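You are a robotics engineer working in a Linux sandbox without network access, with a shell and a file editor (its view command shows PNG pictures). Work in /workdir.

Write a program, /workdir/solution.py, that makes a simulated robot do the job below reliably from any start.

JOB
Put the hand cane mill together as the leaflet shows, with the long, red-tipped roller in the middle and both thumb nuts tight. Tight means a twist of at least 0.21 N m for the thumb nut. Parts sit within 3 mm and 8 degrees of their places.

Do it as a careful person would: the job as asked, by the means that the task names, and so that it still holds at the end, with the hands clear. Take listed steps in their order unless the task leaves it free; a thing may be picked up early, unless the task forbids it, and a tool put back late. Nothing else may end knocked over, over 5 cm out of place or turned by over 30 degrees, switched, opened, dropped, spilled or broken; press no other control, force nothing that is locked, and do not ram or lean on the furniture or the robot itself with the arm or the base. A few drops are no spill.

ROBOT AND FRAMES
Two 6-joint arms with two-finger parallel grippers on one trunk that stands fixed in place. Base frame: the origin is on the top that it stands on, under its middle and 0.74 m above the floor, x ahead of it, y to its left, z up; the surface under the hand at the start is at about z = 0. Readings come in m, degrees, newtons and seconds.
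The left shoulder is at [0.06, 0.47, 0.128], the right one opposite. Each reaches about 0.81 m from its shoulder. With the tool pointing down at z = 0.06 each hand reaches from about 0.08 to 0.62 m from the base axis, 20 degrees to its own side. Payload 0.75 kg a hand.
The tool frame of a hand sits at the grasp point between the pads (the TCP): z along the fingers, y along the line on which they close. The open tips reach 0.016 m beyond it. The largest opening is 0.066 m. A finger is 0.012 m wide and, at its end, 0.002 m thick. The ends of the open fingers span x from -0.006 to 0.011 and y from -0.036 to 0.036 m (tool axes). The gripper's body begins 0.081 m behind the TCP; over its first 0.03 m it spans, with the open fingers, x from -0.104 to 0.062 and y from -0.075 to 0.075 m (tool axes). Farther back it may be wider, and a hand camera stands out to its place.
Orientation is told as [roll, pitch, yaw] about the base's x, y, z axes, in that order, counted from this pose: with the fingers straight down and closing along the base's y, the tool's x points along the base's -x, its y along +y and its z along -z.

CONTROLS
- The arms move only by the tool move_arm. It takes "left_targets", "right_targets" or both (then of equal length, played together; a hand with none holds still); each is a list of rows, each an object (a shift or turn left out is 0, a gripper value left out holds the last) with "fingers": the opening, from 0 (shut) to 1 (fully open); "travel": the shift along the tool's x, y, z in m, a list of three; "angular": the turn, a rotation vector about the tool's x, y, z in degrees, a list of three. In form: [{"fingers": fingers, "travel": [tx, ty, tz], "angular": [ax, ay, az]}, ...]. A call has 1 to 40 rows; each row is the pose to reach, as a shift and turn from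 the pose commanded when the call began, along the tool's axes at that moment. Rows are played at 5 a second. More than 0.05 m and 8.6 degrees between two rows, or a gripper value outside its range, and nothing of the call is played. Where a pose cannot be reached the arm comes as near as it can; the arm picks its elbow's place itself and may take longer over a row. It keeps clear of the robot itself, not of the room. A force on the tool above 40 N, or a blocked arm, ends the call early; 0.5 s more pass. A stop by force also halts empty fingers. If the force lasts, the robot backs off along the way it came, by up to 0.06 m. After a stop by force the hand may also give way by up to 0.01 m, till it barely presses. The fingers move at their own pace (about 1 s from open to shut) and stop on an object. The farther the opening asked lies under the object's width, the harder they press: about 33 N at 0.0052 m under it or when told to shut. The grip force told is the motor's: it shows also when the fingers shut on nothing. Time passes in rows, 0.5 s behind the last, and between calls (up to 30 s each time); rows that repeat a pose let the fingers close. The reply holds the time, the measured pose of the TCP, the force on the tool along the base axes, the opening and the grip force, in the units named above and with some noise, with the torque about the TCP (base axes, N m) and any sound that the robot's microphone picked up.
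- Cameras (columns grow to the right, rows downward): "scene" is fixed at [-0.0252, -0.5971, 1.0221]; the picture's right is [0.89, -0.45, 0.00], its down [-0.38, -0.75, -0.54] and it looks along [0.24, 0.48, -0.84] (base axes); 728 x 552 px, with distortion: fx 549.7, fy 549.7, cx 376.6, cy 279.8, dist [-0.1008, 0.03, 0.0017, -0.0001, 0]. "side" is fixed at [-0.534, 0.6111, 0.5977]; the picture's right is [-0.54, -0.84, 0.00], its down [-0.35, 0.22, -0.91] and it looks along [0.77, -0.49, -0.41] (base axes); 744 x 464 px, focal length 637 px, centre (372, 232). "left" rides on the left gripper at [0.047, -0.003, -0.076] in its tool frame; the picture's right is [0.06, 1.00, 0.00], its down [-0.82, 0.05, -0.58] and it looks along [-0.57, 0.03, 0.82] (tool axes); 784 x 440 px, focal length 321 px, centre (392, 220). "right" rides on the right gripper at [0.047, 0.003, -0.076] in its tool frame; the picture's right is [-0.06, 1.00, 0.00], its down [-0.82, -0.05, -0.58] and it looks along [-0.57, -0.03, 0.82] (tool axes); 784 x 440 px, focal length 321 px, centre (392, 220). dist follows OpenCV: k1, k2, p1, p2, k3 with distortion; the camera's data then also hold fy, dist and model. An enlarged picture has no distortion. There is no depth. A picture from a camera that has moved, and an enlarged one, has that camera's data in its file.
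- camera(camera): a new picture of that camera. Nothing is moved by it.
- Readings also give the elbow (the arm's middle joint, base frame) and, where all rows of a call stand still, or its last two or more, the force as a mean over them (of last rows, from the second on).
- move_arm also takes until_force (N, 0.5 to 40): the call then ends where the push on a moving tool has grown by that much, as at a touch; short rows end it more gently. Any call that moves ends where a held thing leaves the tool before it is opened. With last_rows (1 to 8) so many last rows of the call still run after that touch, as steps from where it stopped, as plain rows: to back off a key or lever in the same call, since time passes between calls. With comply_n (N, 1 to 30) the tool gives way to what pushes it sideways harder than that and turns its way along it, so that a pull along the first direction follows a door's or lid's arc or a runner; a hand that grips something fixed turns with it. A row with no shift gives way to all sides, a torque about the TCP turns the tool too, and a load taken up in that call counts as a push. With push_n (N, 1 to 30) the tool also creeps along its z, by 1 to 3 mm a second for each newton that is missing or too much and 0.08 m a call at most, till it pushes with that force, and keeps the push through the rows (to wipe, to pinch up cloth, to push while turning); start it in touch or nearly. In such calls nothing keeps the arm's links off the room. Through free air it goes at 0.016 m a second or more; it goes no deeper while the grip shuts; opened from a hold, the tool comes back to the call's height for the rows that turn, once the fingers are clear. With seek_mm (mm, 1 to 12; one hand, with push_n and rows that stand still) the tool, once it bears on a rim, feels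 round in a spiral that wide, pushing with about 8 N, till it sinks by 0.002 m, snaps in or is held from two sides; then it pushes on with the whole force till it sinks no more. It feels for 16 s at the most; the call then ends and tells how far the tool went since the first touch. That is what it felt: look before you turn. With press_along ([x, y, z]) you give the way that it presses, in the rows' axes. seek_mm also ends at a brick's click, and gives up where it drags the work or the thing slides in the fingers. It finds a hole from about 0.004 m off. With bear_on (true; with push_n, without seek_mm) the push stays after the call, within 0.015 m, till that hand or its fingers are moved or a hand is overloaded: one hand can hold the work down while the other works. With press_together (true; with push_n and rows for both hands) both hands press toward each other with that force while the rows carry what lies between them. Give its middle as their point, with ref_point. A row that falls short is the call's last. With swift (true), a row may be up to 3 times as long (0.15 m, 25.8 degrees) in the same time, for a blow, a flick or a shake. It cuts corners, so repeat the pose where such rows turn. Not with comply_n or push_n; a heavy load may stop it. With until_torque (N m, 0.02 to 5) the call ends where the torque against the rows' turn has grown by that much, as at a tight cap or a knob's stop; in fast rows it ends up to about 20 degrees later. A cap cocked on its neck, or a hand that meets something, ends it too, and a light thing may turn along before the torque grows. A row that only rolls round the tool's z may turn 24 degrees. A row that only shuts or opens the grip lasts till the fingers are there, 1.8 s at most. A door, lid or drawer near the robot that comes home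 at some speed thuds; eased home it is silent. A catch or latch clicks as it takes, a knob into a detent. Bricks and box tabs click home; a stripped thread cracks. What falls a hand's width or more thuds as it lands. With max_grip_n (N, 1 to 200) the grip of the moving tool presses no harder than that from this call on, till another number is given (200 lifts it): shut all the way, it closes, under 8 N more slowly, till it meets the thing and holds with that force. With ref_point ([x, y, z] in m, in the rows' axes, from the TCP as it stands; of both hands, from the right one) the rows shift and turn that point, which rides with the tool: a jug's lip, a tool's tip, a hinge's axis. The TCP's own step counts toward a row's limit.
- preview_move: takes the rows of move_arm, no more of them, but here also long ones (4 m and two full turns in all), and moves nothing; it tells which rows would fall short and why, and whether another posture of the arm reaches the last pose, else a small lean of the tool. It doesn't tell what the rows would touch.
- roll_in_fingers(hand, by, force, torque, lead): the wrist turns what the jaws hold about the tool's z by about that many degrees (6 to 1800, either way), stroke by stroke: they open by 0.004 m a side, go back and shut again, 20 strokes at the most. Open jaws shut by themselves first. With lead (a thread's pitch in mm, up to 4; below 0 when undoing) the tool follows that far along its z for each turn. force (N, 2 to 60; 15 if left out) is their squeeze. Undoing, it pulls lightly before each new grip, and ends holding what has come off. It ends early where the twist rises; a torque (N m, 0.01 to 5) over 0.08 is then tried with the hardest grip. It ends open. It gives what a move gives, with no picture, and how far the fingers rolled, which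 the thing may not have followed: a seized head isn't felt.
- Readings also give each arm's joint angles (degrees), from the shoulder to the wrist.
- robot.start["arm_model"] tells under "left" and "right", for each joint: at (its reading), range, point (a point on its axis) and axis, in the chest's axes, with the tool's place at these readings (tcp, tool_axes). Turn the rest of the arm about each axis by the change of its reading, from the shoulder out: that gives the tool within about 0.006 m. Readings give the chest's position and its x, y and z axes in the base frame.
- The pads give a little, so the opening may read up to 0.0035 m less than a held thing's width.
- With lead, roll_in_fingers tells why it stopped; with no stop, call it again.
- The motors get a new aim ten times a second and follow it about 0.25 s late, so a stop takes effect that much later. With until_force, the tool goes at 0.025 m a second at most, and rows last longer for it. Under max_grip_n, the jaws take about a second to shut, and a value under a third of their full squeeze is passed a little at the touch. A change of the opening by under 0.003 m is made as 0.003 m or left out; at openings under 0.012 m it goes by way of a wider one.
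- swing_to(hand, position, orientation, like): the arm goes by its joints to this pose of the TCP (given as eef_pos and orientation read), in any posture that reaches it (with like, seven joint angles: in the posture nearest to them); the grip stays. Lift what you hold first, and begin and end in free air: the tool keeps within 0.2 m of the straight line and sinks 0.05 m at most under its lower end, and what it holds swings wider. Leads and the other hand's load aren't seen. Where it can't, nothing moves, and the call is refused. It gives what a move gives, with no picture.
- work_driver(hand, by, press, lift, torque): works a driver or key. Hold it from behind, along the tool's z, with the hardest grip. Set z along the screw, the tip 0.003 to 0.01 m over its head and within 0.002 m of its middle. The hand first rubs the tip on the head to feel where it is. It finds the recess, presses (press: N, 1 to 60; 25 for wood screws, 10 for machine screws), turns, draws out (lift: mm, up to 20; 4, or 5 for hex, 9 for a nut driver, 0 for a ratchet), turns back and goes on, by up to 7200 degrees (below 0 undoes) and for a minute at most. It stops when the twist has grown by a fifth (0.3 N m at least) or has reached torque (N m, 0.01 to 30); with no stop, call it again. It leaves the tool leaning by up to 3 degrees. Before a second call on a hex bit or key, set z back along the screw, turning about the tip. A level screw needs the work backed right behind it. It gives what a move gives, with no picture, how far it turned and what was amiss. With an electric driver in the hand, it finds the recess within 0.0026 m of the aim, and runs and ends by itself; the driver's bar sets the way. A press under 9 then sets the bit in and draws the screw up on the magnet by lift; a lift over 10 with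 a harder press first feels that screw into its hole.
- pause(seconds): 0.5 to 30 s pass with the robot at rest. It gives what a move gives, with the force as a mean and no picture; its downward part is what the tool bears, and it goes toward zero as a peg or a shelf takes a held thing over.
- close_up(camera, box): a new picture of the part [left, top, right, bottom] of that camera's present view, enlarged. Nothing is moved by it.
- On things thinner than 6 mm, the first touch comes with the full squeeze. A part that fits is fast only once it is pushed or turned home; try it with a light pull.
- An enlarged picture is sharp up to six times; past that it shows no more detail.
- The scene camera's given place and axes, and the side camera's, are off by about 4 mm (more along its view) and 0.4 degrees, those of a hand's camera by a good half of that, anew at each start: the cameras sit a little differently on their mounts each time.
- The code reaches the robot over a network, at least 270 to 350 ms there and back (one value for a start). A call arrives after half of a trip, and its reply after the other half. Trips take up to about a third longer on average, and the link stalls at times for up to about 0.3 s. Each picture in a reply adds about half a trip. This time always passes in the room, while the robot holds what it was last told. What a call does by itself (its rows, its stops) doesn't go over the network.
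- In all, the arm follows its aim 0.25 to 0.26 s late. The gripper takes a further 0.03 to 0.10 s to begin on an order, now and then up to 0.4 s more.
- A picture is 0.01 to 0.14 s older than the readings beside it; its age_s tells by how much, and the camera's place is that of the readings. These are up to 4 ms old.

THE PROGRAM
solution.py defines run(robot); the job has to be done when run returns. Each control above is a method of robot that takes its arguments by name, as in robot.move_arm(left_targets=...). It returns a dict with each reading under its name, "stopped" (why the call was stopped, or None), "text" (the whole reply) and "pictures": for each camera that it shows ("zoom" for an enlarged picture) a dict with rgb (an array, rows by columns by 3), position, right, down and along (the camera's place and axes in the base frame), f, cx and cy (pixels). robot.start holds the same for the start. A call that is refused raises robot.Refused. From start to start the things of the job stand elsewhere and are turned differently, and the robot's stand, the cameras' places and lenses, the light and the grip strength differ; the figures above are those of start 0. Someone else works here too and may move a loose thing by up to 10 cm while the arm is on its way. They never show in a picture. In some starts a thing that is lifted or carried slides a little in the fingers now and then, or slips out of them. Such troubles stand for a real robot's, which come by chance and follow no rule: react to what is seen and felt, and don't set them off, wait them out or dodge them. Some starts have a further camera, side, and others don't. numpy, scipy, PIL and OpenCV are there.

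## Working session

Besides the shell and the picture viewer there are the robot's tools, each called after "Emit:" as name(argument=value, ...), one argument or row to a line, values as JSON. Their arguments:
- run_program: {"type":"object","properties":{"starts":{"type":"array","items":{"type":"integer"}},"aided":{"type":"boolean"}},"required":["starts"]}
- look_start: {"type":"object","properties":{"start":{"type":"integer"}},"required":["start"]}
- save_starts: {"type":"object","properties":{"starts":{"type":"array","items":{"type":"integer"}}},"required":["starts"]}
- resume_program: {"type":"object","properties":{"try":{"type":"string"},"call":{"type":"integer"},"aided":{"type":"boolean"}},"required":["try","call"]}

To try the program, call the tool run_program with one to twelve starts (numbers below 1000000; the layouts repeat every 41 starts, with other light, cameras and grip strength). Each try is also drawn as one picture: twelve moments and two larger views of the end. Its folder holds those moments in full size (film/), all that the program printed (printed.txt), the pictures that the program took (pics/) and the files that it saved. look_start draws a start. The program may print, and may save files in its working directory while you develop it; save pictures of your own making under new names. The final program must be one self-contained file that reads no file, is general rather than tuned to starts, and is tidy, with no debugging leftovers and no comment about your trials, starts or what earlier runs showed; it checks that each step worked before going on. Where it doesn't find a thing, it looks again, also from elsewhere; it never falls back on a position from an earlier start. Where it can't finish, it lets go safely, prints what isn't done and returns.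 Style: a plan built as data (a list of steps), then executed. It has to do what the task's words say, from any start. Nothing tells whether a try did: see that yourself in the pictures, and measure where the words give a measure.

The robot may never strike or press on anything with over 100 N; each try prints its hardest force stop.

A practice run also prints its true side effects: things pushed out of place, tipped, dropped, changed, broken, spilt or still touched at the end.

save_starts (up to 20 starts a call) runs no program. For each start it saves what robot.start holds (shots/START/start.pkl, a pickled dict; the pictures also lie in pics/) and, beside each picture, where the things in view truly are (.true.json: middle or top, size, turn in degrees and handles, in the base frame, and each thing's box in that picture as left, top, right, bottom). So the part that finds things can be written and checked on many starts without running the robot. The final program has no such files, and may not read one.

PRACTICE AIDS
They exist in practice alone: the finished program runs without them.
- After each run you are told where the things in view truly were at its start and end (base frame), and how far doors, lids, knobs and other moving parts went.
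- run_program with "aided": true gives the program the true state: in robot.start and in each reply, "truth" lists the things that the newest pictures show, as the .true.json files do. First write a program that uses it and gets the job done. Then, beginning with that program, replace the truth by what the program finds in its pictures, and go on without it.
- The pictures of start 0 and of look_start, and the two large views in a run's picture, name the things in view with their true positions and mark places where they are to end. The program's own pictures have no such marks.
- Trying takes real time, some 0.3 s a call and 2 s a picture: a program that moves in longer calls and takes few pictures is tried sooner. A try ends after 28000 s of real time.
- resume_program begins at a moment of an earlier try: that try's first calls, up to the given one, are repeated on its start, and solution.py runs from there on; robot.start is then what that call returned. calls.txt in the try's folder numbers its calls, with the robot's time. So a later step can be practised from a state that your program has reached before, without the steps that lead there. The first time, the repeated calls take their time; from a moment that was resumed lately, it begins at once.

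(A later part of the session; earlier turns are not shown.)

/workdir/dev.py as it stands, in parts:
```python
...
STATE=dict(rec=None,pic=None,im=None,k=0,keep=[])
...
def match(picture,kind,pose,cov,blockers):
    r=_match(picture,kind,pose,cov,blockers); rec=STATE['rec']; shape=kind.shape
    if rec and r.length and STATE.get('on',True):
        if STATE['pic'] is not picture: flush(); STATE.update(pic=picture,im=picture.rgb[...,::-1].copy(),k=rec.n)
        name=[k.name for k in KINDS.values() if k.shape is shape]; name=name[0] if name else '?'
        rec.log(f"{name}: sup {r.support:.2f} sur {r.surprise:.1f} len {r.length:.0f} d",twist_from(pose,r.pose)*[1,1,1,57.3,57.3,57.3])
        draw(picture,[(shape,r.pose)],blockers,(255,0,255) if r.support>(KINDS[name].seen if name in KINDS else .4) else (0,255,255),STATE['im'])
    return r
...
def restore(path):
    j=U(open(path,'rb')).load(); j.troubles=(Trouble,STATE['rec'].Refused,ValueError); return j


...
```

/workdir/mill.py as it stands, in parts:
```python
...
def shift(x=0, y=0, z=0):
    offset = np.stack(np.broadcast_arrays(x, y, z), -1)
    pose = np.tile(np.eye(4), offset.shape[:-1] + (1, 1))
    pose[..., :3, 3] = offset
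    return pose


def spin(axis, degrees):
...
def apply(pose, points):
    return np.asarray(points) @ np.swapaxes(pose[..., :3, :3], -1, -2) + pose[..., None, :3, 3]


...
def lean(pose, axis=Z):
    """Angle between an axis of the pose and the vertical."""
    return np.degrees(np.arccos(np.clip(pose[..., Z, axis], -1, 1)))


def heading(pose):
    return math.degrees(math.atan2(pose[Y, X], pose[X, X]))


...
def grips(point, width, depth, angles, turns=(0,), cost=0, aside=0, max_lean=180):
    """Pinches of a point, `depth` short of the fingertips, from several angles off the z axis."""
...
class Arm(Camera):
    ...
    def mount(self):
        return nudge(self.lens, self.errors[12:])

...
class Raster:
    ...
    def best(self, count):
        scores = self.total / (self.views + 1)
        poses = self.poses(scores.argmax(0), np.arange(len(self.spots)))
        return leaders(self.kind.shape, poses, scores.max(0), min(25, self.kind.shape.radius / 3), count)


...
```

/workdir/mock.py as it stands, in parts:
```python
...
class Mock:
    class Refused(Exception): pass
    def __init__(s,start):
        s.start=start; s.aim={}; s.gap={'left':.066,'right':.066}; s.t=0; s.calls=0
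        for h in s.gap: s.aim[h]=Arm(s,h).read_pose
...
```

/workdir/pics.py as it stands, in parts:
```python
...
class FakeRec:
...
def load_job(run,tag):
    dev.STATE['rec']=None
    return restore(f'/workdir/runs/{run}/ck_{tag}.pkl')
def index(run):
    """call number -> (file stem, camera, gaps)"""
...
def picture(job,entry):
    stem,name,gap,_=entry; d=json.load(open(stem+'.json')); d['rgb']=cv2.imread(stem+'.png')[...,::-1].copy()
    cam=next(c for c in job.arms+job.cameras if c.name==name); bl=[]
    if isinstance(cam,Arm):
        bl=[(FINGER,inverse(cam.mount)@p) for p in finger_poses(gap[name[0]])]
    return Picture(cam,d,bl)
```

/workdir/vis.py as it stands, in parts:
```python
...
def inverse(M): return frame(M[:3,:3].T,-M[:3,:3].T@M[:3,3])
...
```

View /workdir/tmp/v.jpg

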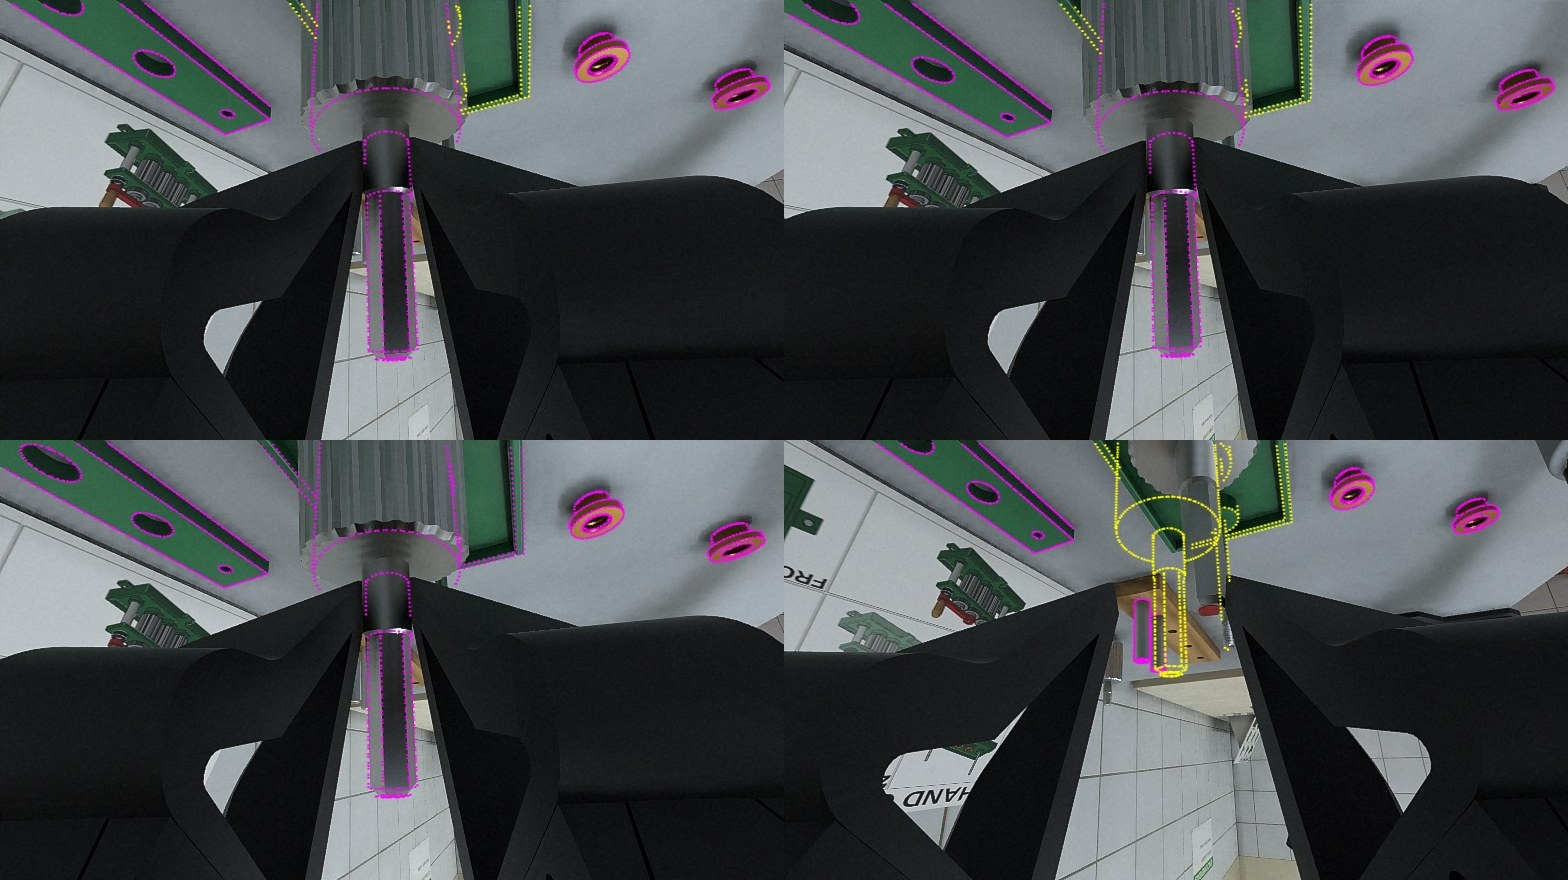

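```bash
cd /workdir && cat pics.py && cat src/3_vision.py
```

```text
"""pictures of a run, as Picture objects calibrated by a checkpoint"""
import dev,re,json,glob
from dev import *
class FakeRec:
    def log(s,*a): pass
    n=0
def load_job(run,tag):
    dev.STATE['rec']=None
    return restore(f'/workdir/runs/{run}/ck_{tag}.pkl')
def index(run):
    """call number -> (file stem, camera, gaps)"""
    files=sorted(f[:-5] for f in glob.glob(f'/workdir/runs/{run}/pics/*.json') if not f.split('/')[-1].startswith('000') and 'true' not in f)
    files.sort(key=lambda f:int(f.split('/')[-1].split('_')[0]))
    out={}; gap={'l':66,'r':66}; k=0
    for l in open(f'/workdir/runs/{run}/log.txt'):
        mm=re.match(r'(\d+) \[\S+ (\w+) t=\S+ (\w+)?',l)
        if not mm: continue
        g=re.search(r' ([lr]) \[.* gap ([\d.]+)',l)
        if g: gap[g[1]]=float(g[2])
        if mm[2] in('camera','close_up'): out[int(mm[1])]=(files[k],mm[3],dict(gap),mm[2]); k+=1
    return out
def picture(job,entry):
    stem,name,gap,_=entry; d=json.load(open(stem+'.json')); d['rgb']=cv2.imread(stem+'.png')[...,::-1].copy()
    cam=next(c for c in job.arms+job.cameras if c.name==name); bl=[]
    if isinstance(cam,Arm):
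        bl=[(FINGER,inverse(cam.mount)@p) for p in finger_poses(gap[name[0]])]
    return Picture(cam,d,bl)
# ---------------------------------------------------------------- matching shapes to pictures

class Picture:
    """A picture without distortion, and what is known of where it was taken."""

    def __init__(self, camera, data, blockers=()):
        self.camera, self.blockers = camera, list(blockers)     # (shape, pose) in the camera's frame
        self.rgb, self.focal = data['rgb'], float(data['f'])
        self.centre = np.array([data['cx'], data['cy']]) - 0.5
        self.size = np.array(self.rgb.shape[1::-1])
        self.read_pose = read_camera_pose(data)
        if data.get('dist') is not None:
            matrix = np.array([[self.focal, 0, self.centre[0]],
                               [0, data.get('fy', self.focal), self.centre[1]], [0, 0, 1]])
            self.rgb = cv2.undistort(self.rgb, matrix, np.array(data['dist']))

    @property
    def view(self):
        """The pose from which it was truly taken."""
        return self.camera.view(self.read_pose)

    def view_rates(self):
        """How that pose changes with each of the camera's errors."""
        view = self.view
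        return np.column_stack([twist_from(view, self.camera.view(self.read_pose, change)) / 1e-5
                                for change in 1e-5 * np.eye(len(self.camera.errors))])

    def pixels(self, points):
        """Where points, given in the camera's frame, appear."""
        return self.centre + self.focal * points[..., :2] / np.maximum(points[..., 2:], 1e-3)

    def shows(self, points, border=3):
        pixels = self.pixels(points)
        return (points[..., Z] > 20) & ((pixels > border) & (pixels < self.size - 1 - border)).all(-1)

    def tinted(self, hue):
        """1 where the picture has about this hue, else 0."""
        hues, saturation, _ = cv2.split(cv2.cvtColor(self.rgb.astype(np.float32), cv2.COLOR_RGB2HSV))
        return ((np.abs((hues - hue + 180) % 360 - 180) < 18) & (saturation > 0.3)).astype(np.float32)


def read_camera_pose(data):
    u, _, v = np.linalg.svd(np.column_stack([data['right'], data['down'], data['along']]))
    pose = shift(*np.multiply(data['position'], 1000))
    pose[:3, :3] = u @ v
    return pose


@functools.lru_cache(maxsize=2)
class Edges:
    """The edges in a picture."""

    def __init__(self, picture):
        level = cv2.GaussianBlur(20 * np.sqrt(picture.rgb.astype(np.float32) + 8), (0, 0), 1)
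        self.slope_x = cv2.Scharr(level, -1, 1, 0, scale=1 / 32)
        self.slope_y = cv2.Scharr(level, -1, 0, 1, scale=1 / 32)
        xx, yy, xy = (cv2.transform(a * b, np.ones((1, 3))) for a, b in (
            (self.slope_x, self.slope_x), (self.slope_y, self.slope_y), (self.slope_x, self.slope_y)))
        self.noise = max(0.5, math.sqrt(np.median((xx + yy)[::4, ::4])))
        self.fields = {1: np.dstack([xx - yy, 2 * xy]) / (xx + yy + 9 * self.noise ** 2)[..., None]}
        self.clear = np.ones(xx.shape, np.float32)  # where the robot does not block the view
        for shape, pose in picture.blockers:
            for solid in shape.solids * (shape in (FINGER, PALM, LIMB)):
                corners = apply(pose, solid.points)
                if corners[:, Z].min() > 0:
                    cv2.fillConvexPoly(self.clear, cv2.convexHull(picture.pixels(corners).astype(np.int32)), 0)

    def field(self, blur):
        """Edge directions as vectors at twice their angle, smeared over `blur` pixels."""
        if blur not in self.fields:
            smeared = cv2.GaussianBlur(self.fields[1], (0, 0), 0.9 * blur) * (0.6 * blur)
            self.fields[blur] = smeared / np.sqrt(1 + smeared[..., :1] ** 2 + smeared[..., 1:] ** 2)
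        return self.fields[blur]

    def snap(self, pixels, normals, reach):
        """How far along each normal the likeliest edge lies, and how clear it is."""
        steps = np.arange(-int(2 * reach + 2), int(2 * reach + 2) + 0.1, 0.5)
        tangents = normals[:, ::-1] * (1, -1)
        probes = pixels[:, None] + steps[:, None] * normals[:, None]
        x, y = (sum(sample(slope, probes + aside * tangents[:, None]) for aside in (-1.5, 0, 1.5)) / 3
                for slope in (self.slope_x, self.slope_y))
        across, along = (np.linalg.norm(x * way[:, :1, None] + y * way[:, 1:, None], axis=2)
                         for way in (normals, tangents))
        inner = across[:, 1:-1]
        strength = np.maximum(inner - 1.5 * along[:, 1:-1] - 0.3 * self.noise, 0)
        clarity = (inner >= across[:, :-2]) * (inner > across[:, 2:]) * strength / (strength + 2 * self.noise)
        row, best = np.arange(len(pixels)), np.argmax(clarity * np.exp(-0.5 * (steps[1:-1] / reach) ** 2), 1)
        a, b, c = (across[row, best + i] for i in range(3))
        return steps[best + 1] + 0.25 * np.clip((a - c) / np.minimum(a - 2 * b + c, -1e-6), -1, 1), clarity[row, best]


def sample(image, pixels):
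    return cv2.remap(image, np.ascontiguousarray(pixels, np.float32), None, cv2.INTER_LINEAR)


def doubled(normals):
    x, y = normals[..., 0], normals[..., 1]
    return np.stack([x * x - y * y, 2 * x * y], -1)


def hidden(points, things):
    """Which points lie behind one of the (shape, pose) pairs; all is in the camera's frame."""
    lengths = np.linalg.norm(points, axis=1)
    covered = np.zeros(len(points), bool)
    for shape, pose in things:
        middle = apply(pose, shape.middle)[0]
        near = np.flatnonzero(~covered & (middle @ middle - (points @ middle / lengths) ** 2 < shape.radius ** 2))
        if len(near):
            back = inverse(pose)
            rays = points[near] @ back[:3, :3].T
            for planes in shape.planes:
                enter, leave = pierce(planes, back[:3, 3], rays)
                covered[near] |= (np.minimum(leave, 1) - np.maximum(enter, 0)) * lengths[near] > 0.3
    return covered


class Outline:
    """The edges of a shape that should show in a picture, if it has about the given pose."""

    def __init__(self, picture, shape, pose, blockers, count):
        marks = shape.edges(inverse(pose)[:3, 3])
        points = apply(pose, marks[:, :3])
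        ends = apply(pose, marks[:, :3] + EDGE_STEP * marks[:, 3:6])
        lengths = distance(picture.pixels(points), picture.pixels(ends)) * picture.shows(points)
        self.spacing = max(2.5, lengths.sum() / count / 2)
        tally = np.floor(np.cumsum(np.minimum(lengths / self.spacing, 1)) + 1e-6)
        chosen = np.flatnonzero(np.diff(tally, prepend=0) > 0)
        self.marks = marks[chosen[~hidden(points[chosen], [(shape, pose), *blockers])]]
        self.picture, self.weights = picture, self.marks[:, 6]
        self.length = self.weights.sum() * self.spacing

    def project(self, pose):
        """Pixels and normals of the edges, and how the pixels move with a twist of the pose."""
        points = apply(pose, self.marks[:, :3])
        pixels = self.picture.pixels(points)
        tangents = self.picture.pixels(points + 0.01 * self.marks[:, 3:6] @ pose[:3, :3].T) - pixels
        normals = tangents[:, ::-1] * (-1, 1) / (np.linalg.norm(tangents, axis=1, keepdims=True) + 1e-12)
        rates = np.concatenate([np.tile(np.eye(2), (len(points), 1, 1)),
                                -points[:, :2, None] / points[:, 2:, None]], 2)
        rates *= self.picture.focal / points[:, 2:, None]
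        return pixels, normals, np.concatenate([rates, np.cross((points - pose[:3, 3])[:, None], rates)], 2)

    def search(self, pose, root):
        """The best few guesses, coarse to fine; a guess g stands for the twist root @ g."""
        pixels, normals, rates = self.project(pose)
        rates = rates @ root
        across = np.einsum('ni,nik->nk', normals, rates)
        metric = across.T @ across / len(pixels) + 1e-9 * np.eye(6)
        if np.trace(metric) < 1:
            return np.zeros((1, 6))
        wanted = (doubled(normals) * self.weights[:, None] / self.weights.sum()).astype(np.float32).ravel()
        rates, pixels = rates.reshape(-1, 6).T.astype(np.float32), pixels.astype(np.float32).ravel()
        coarsest = int(2 ** np.clip(round(math.log2(np.trace(metric) / 16) / 2), 0, 3))
        count = 4 * np.prod(np.sqrt(1 + 16 * np.linalg.eigvalsh(metric) / coarsest ** 2))
        guesses = np.r_[np.zeros((1, 6)), 1.2 * RANDOM.normal(size=(int(np.clip(count, 300, 12000)), 6))]
        for blur in [b for b in (8, 8, 4, 4, 2, 2, 1, 1) if b <= coarsest]:
            probes = (guesses.astype(np.float32) @ rates + pixels).reshape(len(guesses), -1, 2)
            scores = sample(Edges(self.picture).field(blur), probes).reshape(len(guesses), -1) @ wanted
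            front = guesses[np.argsort(ODDNESS * (guesses ** 2).sum(1) - scores)[:150]]
            best = front[thinned(front @ np.linalg.cholesky(metric), 1.2 * blur, 12)]
            jitter = np.linalg.cholesky(inverse(4 * np.eye(6) + 4 * metric / blur ** 2))
            children = np.repeat(best, 900 // len(best), 0)
            guesses = np.r_[best, children + RANDOM.normal(size=children.shape) @ jitter.T]
        return best[:3]

    def refine(self, pose, root, guess, reaches):
        """Least squares on the nearest edges; gives the guess, its information and its support."""
        coarse = max(1, self.picture.focal / np.median(apply(pose, self.marks[:, :3])[:, Z]) / 6)
        for reach in coarse * np.array(reaches):
            pixels, normals, rates = self.project(nudge(pose, root @ guess))
            rates = np.einsum('ni,nik->nk', normals, rates)
            offsets, clarity = Edges(self.picture).snap(pixels, normals, reach)
            found = self.weights * clarity * np.clip(1 - (offsets / reach / 2) ** 2, 0, 1) ** 2
            weighted = rates.T * found * min(1, self.spacing / 5) * (reaches[-1] / reach) ** 2
            information = weighted @ rates
            guess = guess + np.linalg.solve(root.T @ information @ root + np.eye(6),
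                                            root.T @ weighted @ offsets - guess)
        return guess, information, found.sum() / self.weights.sum()


ODDNESS = 0.004     # support that a match forfeits per squared standard deviation


def thinned(points, apart, count):
    """Indices of the first points that keep their distance from all earlier ones."""
    free, chosen = np.ones(len(points), bool), []
    while free.any() and len(chosen) < count:
        chosen.append(free.argmax())
        free &= distance(points, points[chosen[-1]]) > apart
    return chosen


@dataclass
class Match:
    kind: Kind
    pose: np.ndarray                # in the camera's frame
    information: np.ndarray = None
    support: float = 0              # share of the expected edges that are there
    surprise: float = 0             # standard deviations from what was expected
    length: float = 0               # pixels of expected edge

    @property
    def merit(self):
        return self.support - ODDNESS * self.surprise ** 2

    @property
    def sound(self):
        return self.support >= self.kind.seen and self.surprise < 4.5 and self.length > 50


def match(picture, kind, pose, covariance, blockers):
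    """Fits a thing that is expected at a pose in the camera's frame."""
    root = np.linalg.cholesky(covariance + 1e-10 * np.eye(6))
    outline = Outline(picture, kind.shape, pose, blockers, 160)
    if len(outline.marks) < 12:
        return Match(kind, pose)
    fits = [outline.refine(pose, root, guess, (1.5, 1, 0.8)) for guess in outline.search(pose, root)]
    guess = max(fits, key=lambda fit: fit[2] - ODDNESS * fit[0] @ fit[0])[0]
    outline = Outline(picture, kind.shape, nudge(pose, root @ guess), blockers, 320)
    if len(outline.marks) < 12:
        return Match(kind, pose)
    guess, information, support = outline.refine(pose, root, guess, (1.5, 1.2, 1, 0.8, 0.8))
    return Match(kind, nudge(pose, root @ guess), information, support, np.linalg.norm(guess), outline.length)


def sphere_points(count):
    height = np.linspace(-1, 1, 2 * count + 1)[1::2]
    angle = np.arange(count) * np.pi * (3 - math.sqrt(5))
    return np.c_[np.sqrt(1 - height ** 2)[:, None] * np.c_[np.cos(angle), np.sin(angle)], height]


DIRECTIONS = sphere_points(160)


@functools.cache
def sketch(shape, direction):
    """A few edge marks that show from one of the DIRECTIONS; long parallel edges get less than their share."""
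    eye = shape.middle + max(450, 3 * shape.radius) * DIRECTIONS[direction]
    marks = np.r_[shape.edges(eye), shape.grain]
    marks = marks[~hidden(marks[:, :3] - eye, [(shape, shift(*-eye))])]
    share = marks[:, 6] * np.linalg.norm(np.cross(marks[:, 3:6], DIRECTIONS[direction]), axis=1)
    parallel = np.abs(marks[:, 3:6] @ DIRECTIONS.T).argmax(1)
    tally = np.cumsum(share / np.sqrt(np.maximum(np.bincount(parallel, share), 0.12 * share.sum()))[parallel])
    count = int(np.clip(share.sum() / 8, 36, 70))
    return marks[np.searchsorted(tally, (np.arange(count) + 0.5) / count * tally[-1])].astype(np.float32)


def batches(rows, size):
    return (rows[start:start + size] for start in range(0, len(rows), size))


def rough_fits(picture, shape, poses, slack):
    """How well the picture bears out each of many poses, to within `slack` mm, and the share that shows."""
    eyes = -np.einsum('nji,nj->ni', poses[:, :3, :3], poses[:, :3, 3]) - shape.middle
    levels = np.clip(np.log2(slack * picture.focal / np.linalg.norm(eyes, axis=1)), 0, 3).round().astype(int)
    keys = 4 * (eyes @ DIRECTIONS.T).argmax(1) + levels
    edges, scores, shares = Edges(picture), np.zeros(len(poses)), np.zeros(len(poses))
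    for key in np.unique(keys):
        marks = sketch(shape, key // 4)
        for rows in batches(np.flatnonzero(keys == key), 1000):
            frames = poses[rows, :3].swapaxes(0, 1).astype(np.float32)
            x, y, z = frames[..., :3] @ marks[:, :3].T + frames[..., 3:]
            dx, dy, dz = frames[..., :3] @ marks[:, 3:6].T
            z = np.maximum(z, 1)
            x, y = x / z, y / z
            dx, dy = dx - x * dz, dy - y * dz
            pixels = cv2.merge([picture.focal * x + float(picture.centre[0]), picture.focal * y + float(picture.centre[1])])
            (cosine, sine), clear = cv2.split(sample(edges.field(2 ** (key % 4)), pixels)), sample(edges.clear, pixels)
            agreement = (cosine * (dy * dy - dx * dx) - 2 * sine * dx * dy) / (dx * dx + dy * dy + 1e-6)
            scores[rows], shares[rows] = (clear * agreement).mean(1), clear.mean(1)
    return scores, shares


def leaders(shape, poses, scores, apart, count):
    """The best poses that differ clearly from each other."""
    best = poses[np.argsort(-scores)[:4000]]
    ends = shape.corners[[shape.corners[:, Z].argmin(), shape.corners[:, Z].argmax()]] * (0, 0, 1)
    if np.ptp(shape.corners[:, X]) > 2 * np.ptp(shape.corners[:, Y]) or shape.radius > 100:
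        ends = shape.corners[[shape.corners[:, X].argmin(), shape.corners[:, X].argmax()]]
    return best[thinned(apply(best, ends).reshape(len(best), -1), apart, count)]
```

```bash
cd /workdir && cat src/6_search.py && sed -n '150,351p' src/2_shapes.py
```

```text
# ---------------------------------------------------------------- searching the table

TABLE = (-40, 740, -820, 840)   # the part of it that the arms can get at
HOPELESS = 0.12                 # mean rough fit under which a pose is given up


class Raster:
    """Many poses that a thing may have, each a turn at a spot, and how well pictures bear them out."""

    def __init__(self, kind, turns, spots, slack):
        self.kind, self.turns, self.spots, self.slack = kind, turns, spots, slack
        self.total = np.zeros(np.broadcast_shapes(turns.shape[:2], (1, len(spots))), np.float32)
        self.views = np.zeros_like(self.total)

    @classmethod
    def covering(cls, kind, rest, spots):
        """All the ways in which a thing may lie on one of its sides at these spots."""
        span = 360 if 1 < lean(rest) < 179 else kind.period
        count = int(math.radians(span) * sweep(kind, rest) / (2 * leeway(kind))) + 1
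        return cls(kind, spin(Z, span * (np.arange(count)[:, None] / count - 0.5)) @ rest, spots, leeway(kind))

    def finer(self):
        """A raster round the best poses of this one."""
        best = self.best(200)
        step = 0.55 * self.slack
        grid = np.mgrid[-1:2, -1:2, 0:1].reshape(3, -1).T * step
        spots = (best[:, None, :3, 3] + grid).reshape(-1, 3)
        turns = np.repeat(shift(*-best[:, :3, 3].T) @ best, len(grid), 0)
        angles = np.arange(-1, 2)[:, None] * math.degrees(1.2 * step / sweep(self.kind, turns[0]))
        return Raster(self.kind, spin(Z, angles) @ turns, spots, self.slack / 2.5)

    def poses(self, turn, spot):
        poses = np.broadcast_to(self.turns, self.total.shape + (4, 4))[turn, spot]
        poses[:, :3, 3] += self.spots[spot]
        return poses

    def score(self, picture, blockers):
        """Adds a picture's evidence, passing over the poses that earlier ones have ruled out."""
        back = inverse(picture.view)
        points = apply(back, self.spots + apply(self.turns[0, 0], self.kind.shape.middle) * (0, 0, 1))
        alive = self.total >= HOPELESS * (self.views - 0.8)
        seen = alive.any(0) & picture.shows(points, 12) & (points[:, Z] < self.kind.shape.radius * picture.focal / 10)
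        seen[seen] = ~hidden(points[seen], blockers)
        steepness = np.abs(points @ back[:3, Z]) / np.linalg.norm(points, axis=1)
        for rows in batches(np.argwhere(seen & alive), 30000):
            turn, spot = rows.T
            scores, shares = rough_fits(picture, self.kind.shape, back @ self.poses(turn, spot), self.slack)
            self.total[turn, spot] += steepness[spot] * np.maximum(scores, 0)
            self.views[turn, spot] += steepness[spot] * shares

    def best(self, count):
        scores = self.total / (self.views + 1)
        poses = self.poses(scores.argmax(0), np.arange(len(self.spots)))
        return leaders(self.kind.shape, poses, scores.max(0), min(25, self.kind.shape.radius / 3), count)


def leeway(kind):
    return np.clip(kind.shape.radius / 16, 2.5, 9)


def likely_spots(kind, region, relief, pictures, highest):
    """A grid over the level ground of a region, thinned to where these pictures show the kind's colour."""
    step = 1.5 * leeway(kind)
    spots = np.mgrid[region[0]:region[1]:step, region[2]:region[3]:step].reshape(2, -1).T
    spots = np.c_[spots, relief.floor(spots)]
    spots = spots[(spots[:, Z] <= highest) & (Relief([(STAND, IDENTITY)]).room(spots) > 10)]
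    if kind.hue is None:
        return spots
    votes = np.zeros(len(spots))
    ring = np.insert(circle(np.clip(kind.shape.radius / 6, 11, 30), 6), Z, 15, 1)
    for picture in pictures:
        back, tint = inverse(picture.view), picture.tinted(kind.hue)
        for rows in batches(np.flatnonzero(picture.shows(apply(back, spots))), 20000):
            votes[rows] += sample(tint, picture.pixels(apply(back, spots[rows, None] + ring))).max(1) - 0.25
    return spots[votes >= 0]


def sweep(kind, rest):
    """How far a thing reaches out from the spot on which it rests."""
    return np.linalg.norm((kind.shape.corners @ rest[:3, :3].T + rest[:3, 3])[:, :2], axis=1).max()


def candidates(world, pictures, rasters, count, close=False):
    """Things that the pictures may show, each with its support, the likeliest first."""
    rasters = [raster for raster in rasters if len(raster.spots)]
    for finer in (False, True):
        rasters = [raster.finer() if finer else raster for raster in rasters]
        for picture in pictures:
            blockers = world.blockers(picture)
            for raster in rasters:
                raster.score(picture, blockers)
    trial, supports, chosen = world.scratch(), {}, {}
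    for raster in rasters:
        guesses = (Thing(raster.kind, pose) for pose in raster.best(40))
        for guess in itertools.islice(itertools.filterfalse(world.occupied, guesses), count):
            trial.doubt(guess, spread((raster.slack + 1, raster.slack + 1, 0.3), (0.2, 0.2, 4)))
            supports[guess] = []
            chosen[guess] = sorted(pictures, key=lambda picture: -world.prominence(picture, guess))[:4]
    for picture in pictures:
        for guess, found in supports.items():
            if picture in chosen[guess]:
                result = trial.observe(picture, guess, close, alone=True)
                if result.length > 50:
                    found.append(result.support)
    ranked = [(sum(found) / (len(found) + 0.15) - 0.03 * (not guess.upright), guess) for guess, found in supports.items()]
    return sorted(ranked, key=lambda pair: pair[1].kind.seen - pair[0])
        shape.ring(3.36, length + 0.2, weight=3)
    return shape.prism(hexagon, 104, length - 2)


def tube_shape():
    shape = Shape().drum(10, 1.2, 77.8)
    for z, inward in ((0, 1), (79, -1)):
        shape.ring(10, z).ring(5.7, z).ring(4.45, z + inward, weight=0.5)
    return shape


def plate_shape():
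    shape, outline = Shape(), rectangle(-125, 125, -25, 25)
    for z in (0, 12):
        shape.loop(outline, z, 0.6)
        for x, radius in ((-STUD_Y, 4.8), (-PITCH, 10.85), (0, 10.85), (PITCH, 10.85), (STUD_Y, 4.8)):
            shape.ring(radius, z, (x, 0), 1.5)
    return shape.prism(outline, 0, 12)


def nut_shape():
    shape, outline = Shape(), circle(15.05 - 0.9 * np.cos(np.arange(64) * np.pi / 4), 64)
    shape.loop(outline, 16.6).loop(outline, 4.8).ring(4.75, 17, weight=0.4).ring(8.8, 0, weight=0.7).drum(9, 0, 4.8, weight=0)
    return shape.drum(14.1, 4.8, 17, weight=0).prism(circle(15.9, 8, phase=22.5), 7, 15)


def bush_shape():
    shape = add_flange(Shape(), 18).drum(10, 1.4, 12)
    return shape.ring(10, 0.7, weight=0.7).ring(8.5, 0, weight=0.7).ring(10, 12, weight=0.5)


def gear_shape():
    teeth = np.stack([circle(radius, 24, phase=phase) for radius, phase in
                      ((23, -5.2), (25.35, -1.9), (25.35, 1.9), (23, 5.2))], 1).reshape(-1, 2)
    shape, bore = Shape(), circle(6.8, 6, phase=30)
    shape.loop(teeth, 12, 0.5).loop(teeth, 0, 0.3).loop(bore, 22, 3)
    shape.ring(13.45, 22).ring(13.45, 12, weight=0.5).drum(13.45, 12, 22)
    return shape.drum(23.5, 0, 12, weight=0)


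def crank_shape():
    shape, knob = Shape(), (105, 0)
    shape.ring(15, 18).ring(15, 0, weight=0.5).drum(15, 0, 18).loop(circle(6.8, 6, phase=30), 18)
    shape.ring(12.85, 15.5, knob).ring(12.85, 0.5, knob, 0.5).drum(12.85, 0.5, 15.5, knob)
    shape.drum(11.4, 26, 61, knob).drum(9, 15.5, 73, knob, 0)
    for y in (-8.5, 8.5):
        shape.line([15, y, 14.3], [92, y, 14.3]).line([15, y, 4.5], [92, y, 4.5], 0.5)
    return shape.prism(rectangle(10, 95, -8.5, 8.5), 4.5, 14.3)


def block_shape():
    outline = rectangle(-165, 165, -35, 35)
    shape = Shape().loop(outline, 21.7).loop(outline, 0, 0.3).prism(outline, 0, 21.7)
    for x in (-130, -50, 30):
        shape.ring(7.7, 21.7, (x, 0), 3)
    return shape.drum(4, 21, 40, (90, 0), 0).drum(4, 21, 40, (140, 0), 0)


def leaflet_shape():
    """A board that leans back on a prop, with a grid of drawings on it."""
    def on_board(points):
        return apply(shift(0, -96, 1) @ spin(X, 59.1), np.insert(points, Z, 0, -1))

    board = on_board(rectangle(-210, 210, 2, 306))
    shape = Shape().hull(np.r_[board, [[x, 96, 0] for x in (-210, 210)]])
    rules = ([[(-202, y), (202, y)] for y in (10.4, 98.6, 186, 273.8)]
             + [[(x, 98.6 if abs(x) == 101 else 10.4), (x, 273.8)] for x in (-202, -101, 0, 101, 202)])
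    for a, b in [*zip(board, np.roll(board, 1, 0)), *on_board(np.array(rules))]:
        shape.line(a, b)
    return shape


FINGERTIP = 6.5     # half its width


def finger_shape():
    """In the tool's axes, with its pad at y = 0."""
    outline = ((FINGERTIP, 0, 16), (FINGERTIP, 2.5, 16), (29, 0, -45), (29, 24, -48), (24, 0, -81), (24, 29, -70))
    return Shape().hull([[side * x, y, z] for side in (1, -1) for x, y, z in outline])


def palm_shape():
    shape = Shape().prism(rectangle(-28, 28, -76, 76), -104, -78)
    shape.prism(rectangle(33, 63, -12, 12), -100, -68)
    return shape.prism(rectangle(-105, -25, -24, 24), -160, -96).drum(38, -230, -104, weight=0)


def stand_shape():
    """The robot's trunk and the feet of its arms, in the base frame."""
    shape = Shape().hull([[*corner, z] for z, x in ((0, 0), (130, 0), (700, -150))
                          for corner in circle(50, 12, (x, 0))])
    for y in (-470, 470):
        shape.drum(112, 0, 14, (60, y), 0).drum(78, 0, 170, (60, y), 0)
        shape.prism(rectangle(-160, 0, y - 75, y + 75), 0, 65)
    return shape


FINGER, PALM, STAND = finger_shape(), palm_shape(), stand_shape()
LIMB = Shape().prism(rectangle(-35, 330, -55, 55), -40, 40)
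FINISHED_MILL = Shape().prism(rectangle(-32, 32, -132, 132), 0, 155).drum(12, 0, 175, weight=0)
WALL = Shape().prism(rectangle(0, 120, -1300, 1300), 0, 1500)


def finger_poses(gap):
    return [turn @ shift(y=gap / 2) for turn in (IDENTITY, spin(Z, 180))]


@functools.cache
def hand_skin(gap, spacing):
    fingers = [apply(pose, FINGER.skin(spacing * 0.7)) for pose in finger_poses(gap)]
    return np.concatenate(fingers + [PALM.skin(spacing * 1.5)])


# ---------------------------------------------------------------- kinds of things

@dataclass(frozen=True, eq=False)
class Grip:
    pose: np.ndarray        # of the tool, in the part's frame
    width: float
    cost: float = 0
    aside: float = 0        # the hand stands so far off the part's middle, and draws it over as it shuts
    max_lean: float = 180   # a part that leans more would swing round in the fingers


def grips(point, width, depth, angles, turns=(0,), cost=0, aside=0, max_lean=180):
    """Pinches of a point, `depth` short of the fingertips, from several angles off the z axis."""
    def pose(turn, angle):
        sine, cosine = abs(math.sin(math.radians(angle))), math.cos(math.radians(angle))
        corner = max(0, FINGERTIP * sine + depth * (cosine - 1)) * (abs(angle) < 55)
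        return shift(*point) @ shift(z=corner) @ spin(Z, turn) @ spin(Y, angle) @ DOWNWARD @ shift(0, aside, depth - 16)

    return [Grip(pose(turn, angle), width, cost, aside, max_lean)
            for turn in turns for angle in sorted({*angles, *(-a for a in angles)})]


@dataclass(frozen=True, eq=False)
class Kind:
    name: str
    shape: Shape
    rests: tuple = (IDENTITY,)  # the ways in which it can lie on the table, upright first
    grips: tuple = ()
    turns: int = 1              # it fits in so many evenly spaced turns about its z axis
    period: float = 360         # the range of turns in which it has to be looked for
    easy_tilt: float = 20       # a tilt of the tool that is as bad as one more handing on
    seen: float = 0.42          # support from which a match is believed
    hue: float = None           # in degrees, if it has a strong colour
    lengthwise: int = 0         # shifted up to so far along its x axis, it still looks much the same
    play: float = np.inf        # how far it may slide or swing in the fingers and still be carried

    @property
    def variants(self):
        """The changes of pose to try in a close look, since they change little of what is seen."""
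        if 0 < self.period <= 60:
            return spin(Z, np.arange(0, self.period, 12))
        return shift(np.arange(-self.lengthwise, self.lengthwise + 1, 12))


def resting(shape, *angles):
    """Poses of a shape on the table, leaning by these angles, its middle over the origin."""
    poses = []
    for angle in angles:
        pose = spin(Y, angle) @ shift(*-shape.middle)
        poses.append(shift(z=-apply(pose, shape.corners)[:, Z].min()) @ pose)
    return tuple(poses)


FROM_ABOVE, FROM_ASIDE = (0, 7, 14, 21, 29, 37, 45, 51), (45, 60, 75, 90, 105, 120, 135)
RED, AMBER, GREEN = 4, 36, 131


def roller_kind(name, length):
    holds = (grips((0, 0, 98), 14, 8, FROM_ABOVE, max_lean=30) + grips((0, 0, 53), 48, 12, (39, 51, *FROM_ASIDE), cost=0.3)
             + grips((0, 0, 33), 48, 12, (75, 105), cost=3) + grips((0, 0, 71), 48, 12, (45, 75, 105), cost=3))
    return part_kind(name, roller_shape(length), (90,), holds, turns=24, period=60, easy_tilt=30, seen=0.3)


def part_kind(name, shape, leans, holds, **details):
    return Kind(name, shape, (IDENTITY, *resting(shape, *leans)), holds, **details)


BASE = Kind('base', base_shape(), period=180, hue=GREEN)
BLOCK = Kind('draining block', block_shape(), hue=AMBER)
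LEAFLET = Kind('leaflet', leaflet_shape(), (spin(Z, -90),), period=100, seen=0.47)
SHORT, LONG = roller_kind('short roller', SHORT_ROLLER), roller_kind('long roller', LONG_ROLLER)
TUBE = part_kind('spacer tube', tube_shape(), (90,),
                 grips((0, 0, 64), 20, 8, FROM_ABOVE) + grips((0, 0, 42), 20, 6, FROM_ASIDE, cost=0.3),
                 turns=24, period=0, easy_tilt=30, seen=0.38)
PLATE = part_kind('bridge plate', plate_shape(), (),
                  [grip for aside in (0, 5, -5)
                   for grip in grips((0, 0, 7.5), 50, 5, FROM_ABOVE, cost=abs(aside) / 5, aside=aside)],
                  turns=2, period=180, easy_tilt=25, hue=GREEN, lengthwise=96, play=11)
NUT = part_kind('thumb nut', nut_shape(), (90, 180), grips((0, 0, 11.5), 30, 5.5, FROM_ABOVE + FROM_ASIDE),
                turns=8, period=45, seen=0.35)
BUSH = part_kind('bronze bush', bush_shape(), (69, 180),
                 grips((0, 0, 15), 30, 3.5, FROM_ABOVE + FROM_ASIDE) + grips((0, 0, 4), 20, 3, (135,)),
                 turns=24, period=0, hue=AMBER)
GEAR = part_kind('gear', gear_shape(), (90, 180),
                 grips((0, 0, 18), 27, 3.5, FROM_ABOVE, (0, 15, 30, 45))
                 + grips((0, 0, 6), 50, 1, FROM_ASIDE, (0, 30), cost=0.3), turns=6, period=60)
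CRANK = part_kind('crank', crank_shape(), (),
                  grips((38, 0, 9), 17, 5.5, FROM_ABOVE, (0, 180)) + grips((55, 0, 9), 17, 5.5, FROM_ABOVE, (0, 180), 0.4)
                  + grips((0, 0, 11), 30, 6, (0, 14, 29), (-35, 0, 35, 145, 180, 215), 1.5), easy_tilt=30, hue=RED)
```

```bash
cd /workdir && cat > t_sw.py <<'EOF'
from pics import *
run='044_start22'; job=load_job(run,2); ix=index(run); arm=job.arms[1]
tool=inverse(arm.mount); axes=np.kron(np.eye(2),tool[:3,:3]); cov=axes@np.diag(IN_HAND**2)@axes.T
p=picture(job,ix[150]); best=None
for g in LONG.grips[:15]:
    if abs(180-lean(g.pose)-21)>1: continue
    for yaw in range(0,60,10):
        f=match(p,LONG,tool@inverse(g.pose)@spin(Z,yaw),cov,p.blockers)
        if best is None or f.support>best.support: best=f
start=arm.mount@best.pose; print(best.support); print(start.round(2))
for call in (153,157,165,209):
    p=picture(job,ix[call]); res=[]
    for ang in range(-30,31,3):
      for yaw in (-15,0,15):
        pose=tool@shift(z=8)@spin(Y,ang)@shift(z=-8)@start@spin(Z,yaw)
        f=match(p,LONG,pose,cov,p.blockers)
        ih=arm.mount@f.pose
        d=inverse(start)@ih
        sw=np.degrees(np.arctan2(ih[0,2],-ih[2,2]))-np.degrees(np.arctan2(start[0,2],-start[2,2]))
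        res.append((round(f.support,2),ang,yaw,round(sw,1),round(heading(d),1),(apply(ih,(0,0,98))-apply(start,(0,0,98)))[0].round(1),(ih[:3,3]-start[:3,3]).round(1)))
    res.sort(key=lambda r:-r[0]); print(call)
    for r in res[:8]: print('  ',*r)
EOF
python3 t_sw.py
```

```text
Traceback (most recent call last):
  File "/workdir/t_sw.py", line 2, in <module>
    run='044_start22'; job=load_job(run,2); ix=index(run); arm=job.arms[1]
                           ~~~~~~~~^^^^^^^
  File "/workdir/pics.py", line 9, in load_job
    return restore(f'/workdir/runs/{run}/ck_{tag}.pkl')
  File "/workdir/dev.py", line 80, in restore
    j=U(open(path,'rb')).load(); j.troubles=(Trouble,STATE['rec'].Refused,ValueError); return j
  File "/workdir/dev.py", line 75, in persistent_load
    def persistent_load(s,i): return STATE['rec'] if i[0]=='rec' else STATE['rec'].Refused if i[0]=='refused' else KINDS[i[1]] if i[0]=='kind' else SHAPES[i[1]] if i[0]=='shape' else next(t.place for t in PLAN if t.place and t.place.name==i[1])
                                                                      ^^^^^^^^^^^^^^^^^^^^
AttributeError: 'NoneType' object has no attribute 'Refused'
```

```bash
cd /workdir && python3 - <<'EOF'
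s=open('pics.py').read()
s=s.replace("    n=0\n","    n=0\n    class Refused(Exception): pass\n")
s=s.replace("    dev.STATE['rec']=None\n    return restore(f'/workdir/runs/{run}/ck_{tag}.pkl')","    dev.STATE['rec']=FakeRec(); dev.STATE['on']=False\n    return restore(f'/workdir/runs/{run}/ck_{tag}.pkl')")
open('pics.py','w').write(s)
EOF
python3 t_sw.py
```

```text
0.576422501411325
[[ -0.48   0.81  -0.35  32.93]
 [  0.86   0.51  -0.     0.19]
 [  0.18  -0.3   -0.94 101.88]
 [  0.     0.     0.     1.  ]]
153
   0.51 12 0 -13.4 -1.2 [2.4 0.1 1.6] [22.9 -0.1 -8.9]
   0.51 15 0 -13.5 -1.2 [2.5 0.1 1.5] [23.  -0.1 -8.9]
   0.51 18 0 -13.9 -1.2 [2.4 0.  1.6] [23.5 -0.1 -9.2]
   0.5 21 0 -14.3 -1.3 [2.2 0.  1.8] [23.9 -0.  -9.5]
   0.44 9 0 -9.7 -1.9 [-0.5 -0.2  3.3] [14.6 -0.6 -3.8]
   0.43 6 0 -9.2 -1.9 [-0.7 -0.1  3.4] [13.6 -0.4 -3.3]
   0.38 3 0 -7.1 -2.0 [-1.1 -0.1  3.7] [10.  -0.7 -1.2]
   0.37 15 -15 -13.0 -13.1 [2.7 0.1 1.4] [22.4 -0.1 -8.6]
157
   0.57 12 0 -13.9 -1.4 [2.3 0.  1.8] [23.4  0.1 -9.1]
   0.57 15 0 -14.1 -1.4 [2.3 0.  1.8] [23.6  0.1 -9.2]
   0.57 18 0 -14.2 -1.3 [2.3 0.1 1.8] [23.8  0.1 -9.4]
   0.56 21 0 -14.4 -1.4 [2.3 0.  1.8] [24.1  0.1 -9.5]
   0.54 9 0 -12.2 -1.6 [2.1 0.2 1.9] [20.7  0.6 -7.4]
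   0.49 6 0 -9.9 -1.8 [-0.5 -0.1  3.3] [14.9 -0.5 -3.9]
   0.46 3 0 -9.2 -1.8 [-0.7 -0.2  3.5] [13.5 -0.6 -3.1]
   0.42 9 -15 -11.8 -13.7 [2.3 0.3 1.7] [20.3  0.6 -7.1]
165
   0.56 15 0 -17.8 -3.4 [2.3 0.  1.4] [ 28.7   0.2 -13.4]
   0.56 18 0 -18.0 -3.4 [2.2 0.  1.4] [ 28.9   0.2 -13.6]
   0.56 21 0 -18.1 -3.4 [2.2 0.  1.4] [ 29.1   0.2 -13.8]
   0.56 24 0 -18.3 -3.3 [2.2 0.  1.4] [ 29.3   0.2 -13.9]
   0.55 15 -15 -17.9 -4.6 [ 2.3 -0.   1.4] [ 28.9   0.3 -13.5]
   0.55 18 -15 -17.8 -4.6 [ 2.4 -0.   1.3] [ 28.9   0.2 -13.5]
   0.55 21 -15 -18.1 -4.5 [ 2.2 -0.   1.4] [ 29.1   0.2 -13.8]
   0.45 9 0 -11.2 -4.0 [-1.1 -0.2  3.5] [16.1 -0.6 -4.9]
209
   0.6 24 -15 -26.4 -8.1 [ 2.3 -0.   1.1] [ 39.6   0.3 -23.6]
   0.59 21 -15 -26.2 -8.3 [ 2.3 -0.   1.2] [ 39.4   0.4 -23.4]
   0.59 27 -15 -26.5 -8.1 [ 2.3 -0.   1.1] [ 39.7   0.3 -23.8]
   0.58 27 0 -26.6 -6.6 [2.3 0.  1.1] [ 39.8   0.3 -23.9]
   0.58 30 -15 -26.6 -8.0 [ 2.3 -0.   1.1] [ 39.9   0.3 -23.9]
   0.57 30 0 -26.7 -6.5 [2.3 0.  1.1] [ 40.    0.3 -24. ]
   0.46 18 -15 -22.2 -9.2 [ 1.2 -0.2  2.5] [ 33.4  -0.3 -17.2]
   0.4 24 0 -26.4 2.0 [ 2.2 -0.   1.1] [ 39.6   0.4 -23.6]
```

```bash
cd /workdir && for r in runs/041_* runs/044_*; do awk -v r=$r '/^   STEP/{s=$2} s==8 && /CARRY/{c=$0} s==8 && /LOAD/{l=$0} s==8 && /SEATED|Trying/{print substr(r,6), c, l, $0}' $r/log.txt; done | sed 's/  */ /g' | cut -c1-210
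```

```text
041_start10 > Trying to fit the bridge plate: missed the bridge plate
041_start10 LOAD True [-11.8 -0.36 2.78 0.1 -52.31 0.13] gap 49.8 > Trying to fit the bridge plate: the bridge plate keeps shifting in the fingers
041_start10 LOAD True [-40.77 -0.59 -34.96 -0.06 -46.75 0.37] gap 49.8 > Trying to fit the bridge plate: nowhere to put the bridge plate
041_start10 LOAD True [-40.77 -0.59 -34.96 -0.06 -46.75 0.37] gap 49.8 > Trying to fit the bridge plate: nowhere to put the bridge plate
041_start10 LOAD True [-40.77 -0.59 -34.96 -0.06 -46.75 0.37] gap 49.8 > Trying to fit the bridge plate: nowhere to put the bridge plate
041_start10 LOAD True [-40.77 -0.59 -34.96 -0.06 -46.75 0.37] gap 49.8 > Trying to fit the bridge plate: nowhere to put the bridge plate
041_start10 LOAD True [-40.77 -0.59 -34.96 -0.06 -46.75 0.37] gap 49.8 > Trying to fit the bridge plate: nowhere to put the bridge plate
041_start12 CARRY [250.9 0.7 107.2] miss [-0.2 0.2 1.7] LOAD True [-0.19 0.6 -0.75 -0.22 0.04 0.07] gap 49.6 SEATED [ 0. 0.3 -0.4] 1/-90
041_start13 CARRY [202. -49.2 106.6] miss [ 0.1 -0.3 2.2] LOAD True [ 1.56 -0.34 5.21 -0.12 0.72 0.17] gap 49.8 SEATED [ 0.1 0.2 -0.6] 1/-90
041_start14 CARRY [302.8 48.2 105. ] miss [-0.8 -0.7 3.5] LOAD True [-1.5 0.74 0.81 0.01 -1.26 -0.06] gap 49.7 SEATED [ 0.7 0.4 -0.3] 0/-90
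041_start18 CARRY [ 297.1 -151.8 105. ] miss [0.6 0.2 3.5] LOAD True [ 0.07 -0.01 -2.03 -1.6 -0.42 0.04] gap 49.6 SEATED [0.4 0.4 0.3] 0/90
041_start2 CARRY [294.6 152.2 105. ] miss [-0.2 -1.1 3.6] LOAD True [-0.15 0.3 1.7 0.2 -0.88 0.13] gap 49.5 SEATED [ 0.8 -0.4 -0.6] 0/-90
041_start24 CARRY [292.1 51.3 105. ] miss [ 0.4 -0.2 3.6] LOAD True [ 0.2 0.44 1.13 -0.3 0.08 -0.07] gap 49.8 SEATED [ 0.6 0.5 -0.8] 0/-90
041_start4 CARRY [ 300.7 -150.7 105. ] miss [0.2 0.6 3.9] LOAD True [ 0.21 -0.46 0.57 0.04 0.04 -0.02] gap 49.8 SEATED [ 0.4 0.6 -0.1] 0/90
041_start6 CARRY [300.3 1. 105. ] miss [-0.8 -0. 4. ] LOAD True [-1.31 -0.33 -1.15 0.42 -0.06 -0.08] gap 49.8 SEATED [ 0. 0.4 -0.4] 0/90
041_start8 CARRY [301. -52.9 105. ] miss [-0.2 -0.9 3.7] LOAD True [ 0.16 -0.15 -0.84 -0.2 -0.36 0.09] gap 49.8 SEATED [-0.3 0.1 -0.8] 0/90
044_start11 CARRY [299.5 48. 105. ] miss [ 0.3 -2.1 9. ] LOAD True [ 0.48 -0.21 1.53 0.25 -2.23 0.14] gap 49.5 > Trying to fit the bridge plate: the bridge plate does not sit as it should
044_start11 CARRY [299.2 48.3 105. ] miss [ 0. -0.5 3.5] LOAD True [ 0.98 -0.02 0.86 -0.18 0.65 0.01] gap 49.5 SEATED [ 0.6 0.6 -0.3] 0/90
044_start16 CARRY [ 196.7 -149.2 105.3] miss [-0.5 0.1 3. ] LOAD True [-0.52 -0.02 -0.72 0.27 0.17 0.18] gap 49.7 SEATED [-0.2 -0.1 0. ] 1/-90
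044_start17 CARRY [298.9 -48.6 105. ] miss [0.3 1. 3.8] LOAD True [ 0.92 -0.36 1.4 -0.02 -0.09 0.04] gap 49.7 SEATED [ 0.7 1.1 -0.8] 0/90
044_start19 CARRY [301.3 -47.8 105. ] miss [-0.6 0. 3.8] LOAD True [ 0.62 0.29 1.57 -0.51 -0.3 0.07] gap 49.8 SEATED [ 0. 0.3 -0.7] 0/90
044_start20 CARRY [254.3 -46.8 107.4] miss [0.7 1.1 1.6] LOAD True [-0.12 0.11 -1.08 -0.17 -0.12 0. ] gap 49.6 SEATED [0.4 0.2 0.5] 0/90
044_start22 CARRY [252.6 -96.6 105. ] miss [-0.5 0.2 3.7] LOAD True [-0.35 -0.17 1.52 0.54 0.26 0.12] gap 49.7 SEATED [-0.1 -0.5 -0.9] 0/-90
044_start23 CARRY [299.8 -47.5 105. ] miss [0.6 0.6 3.7] LOAD True [-0.56 -0.16 0.3 -0.34 0.07 0.01] gap 49.8 SEATED [ 0.5 -0.3 0.5] 0/-90
044_start25 CARRY [ 305.3 -151.6 105. ] miss [-0.9 -0.9 3.7] LOAD True [ 0.37 -0.24 0.22 -0.78 0.19 -0.1 ] gap 49.5 SEATED [-0.5 -0.5 0.3] 1/90
044_start26 CARRY [251.2 0. 105. ] miss [ 0.1 -1.2 3.3] LOAD True [ 0.05 -1.22 0.71 0.2 -0.2 -0.03] gap 49.7 SEATED [ 0.1 -0.5 -0.4] 0/90
044_start3 CARRY [299.3 -51.5 105. ] miss [-0. -0.1 3.5] LOAD True [ 0.22 0.81 0.46 -0.18 0.02 0.25] gap 49.8 SEATED [ 0.5 0.3 -1.2] 1/-90
```

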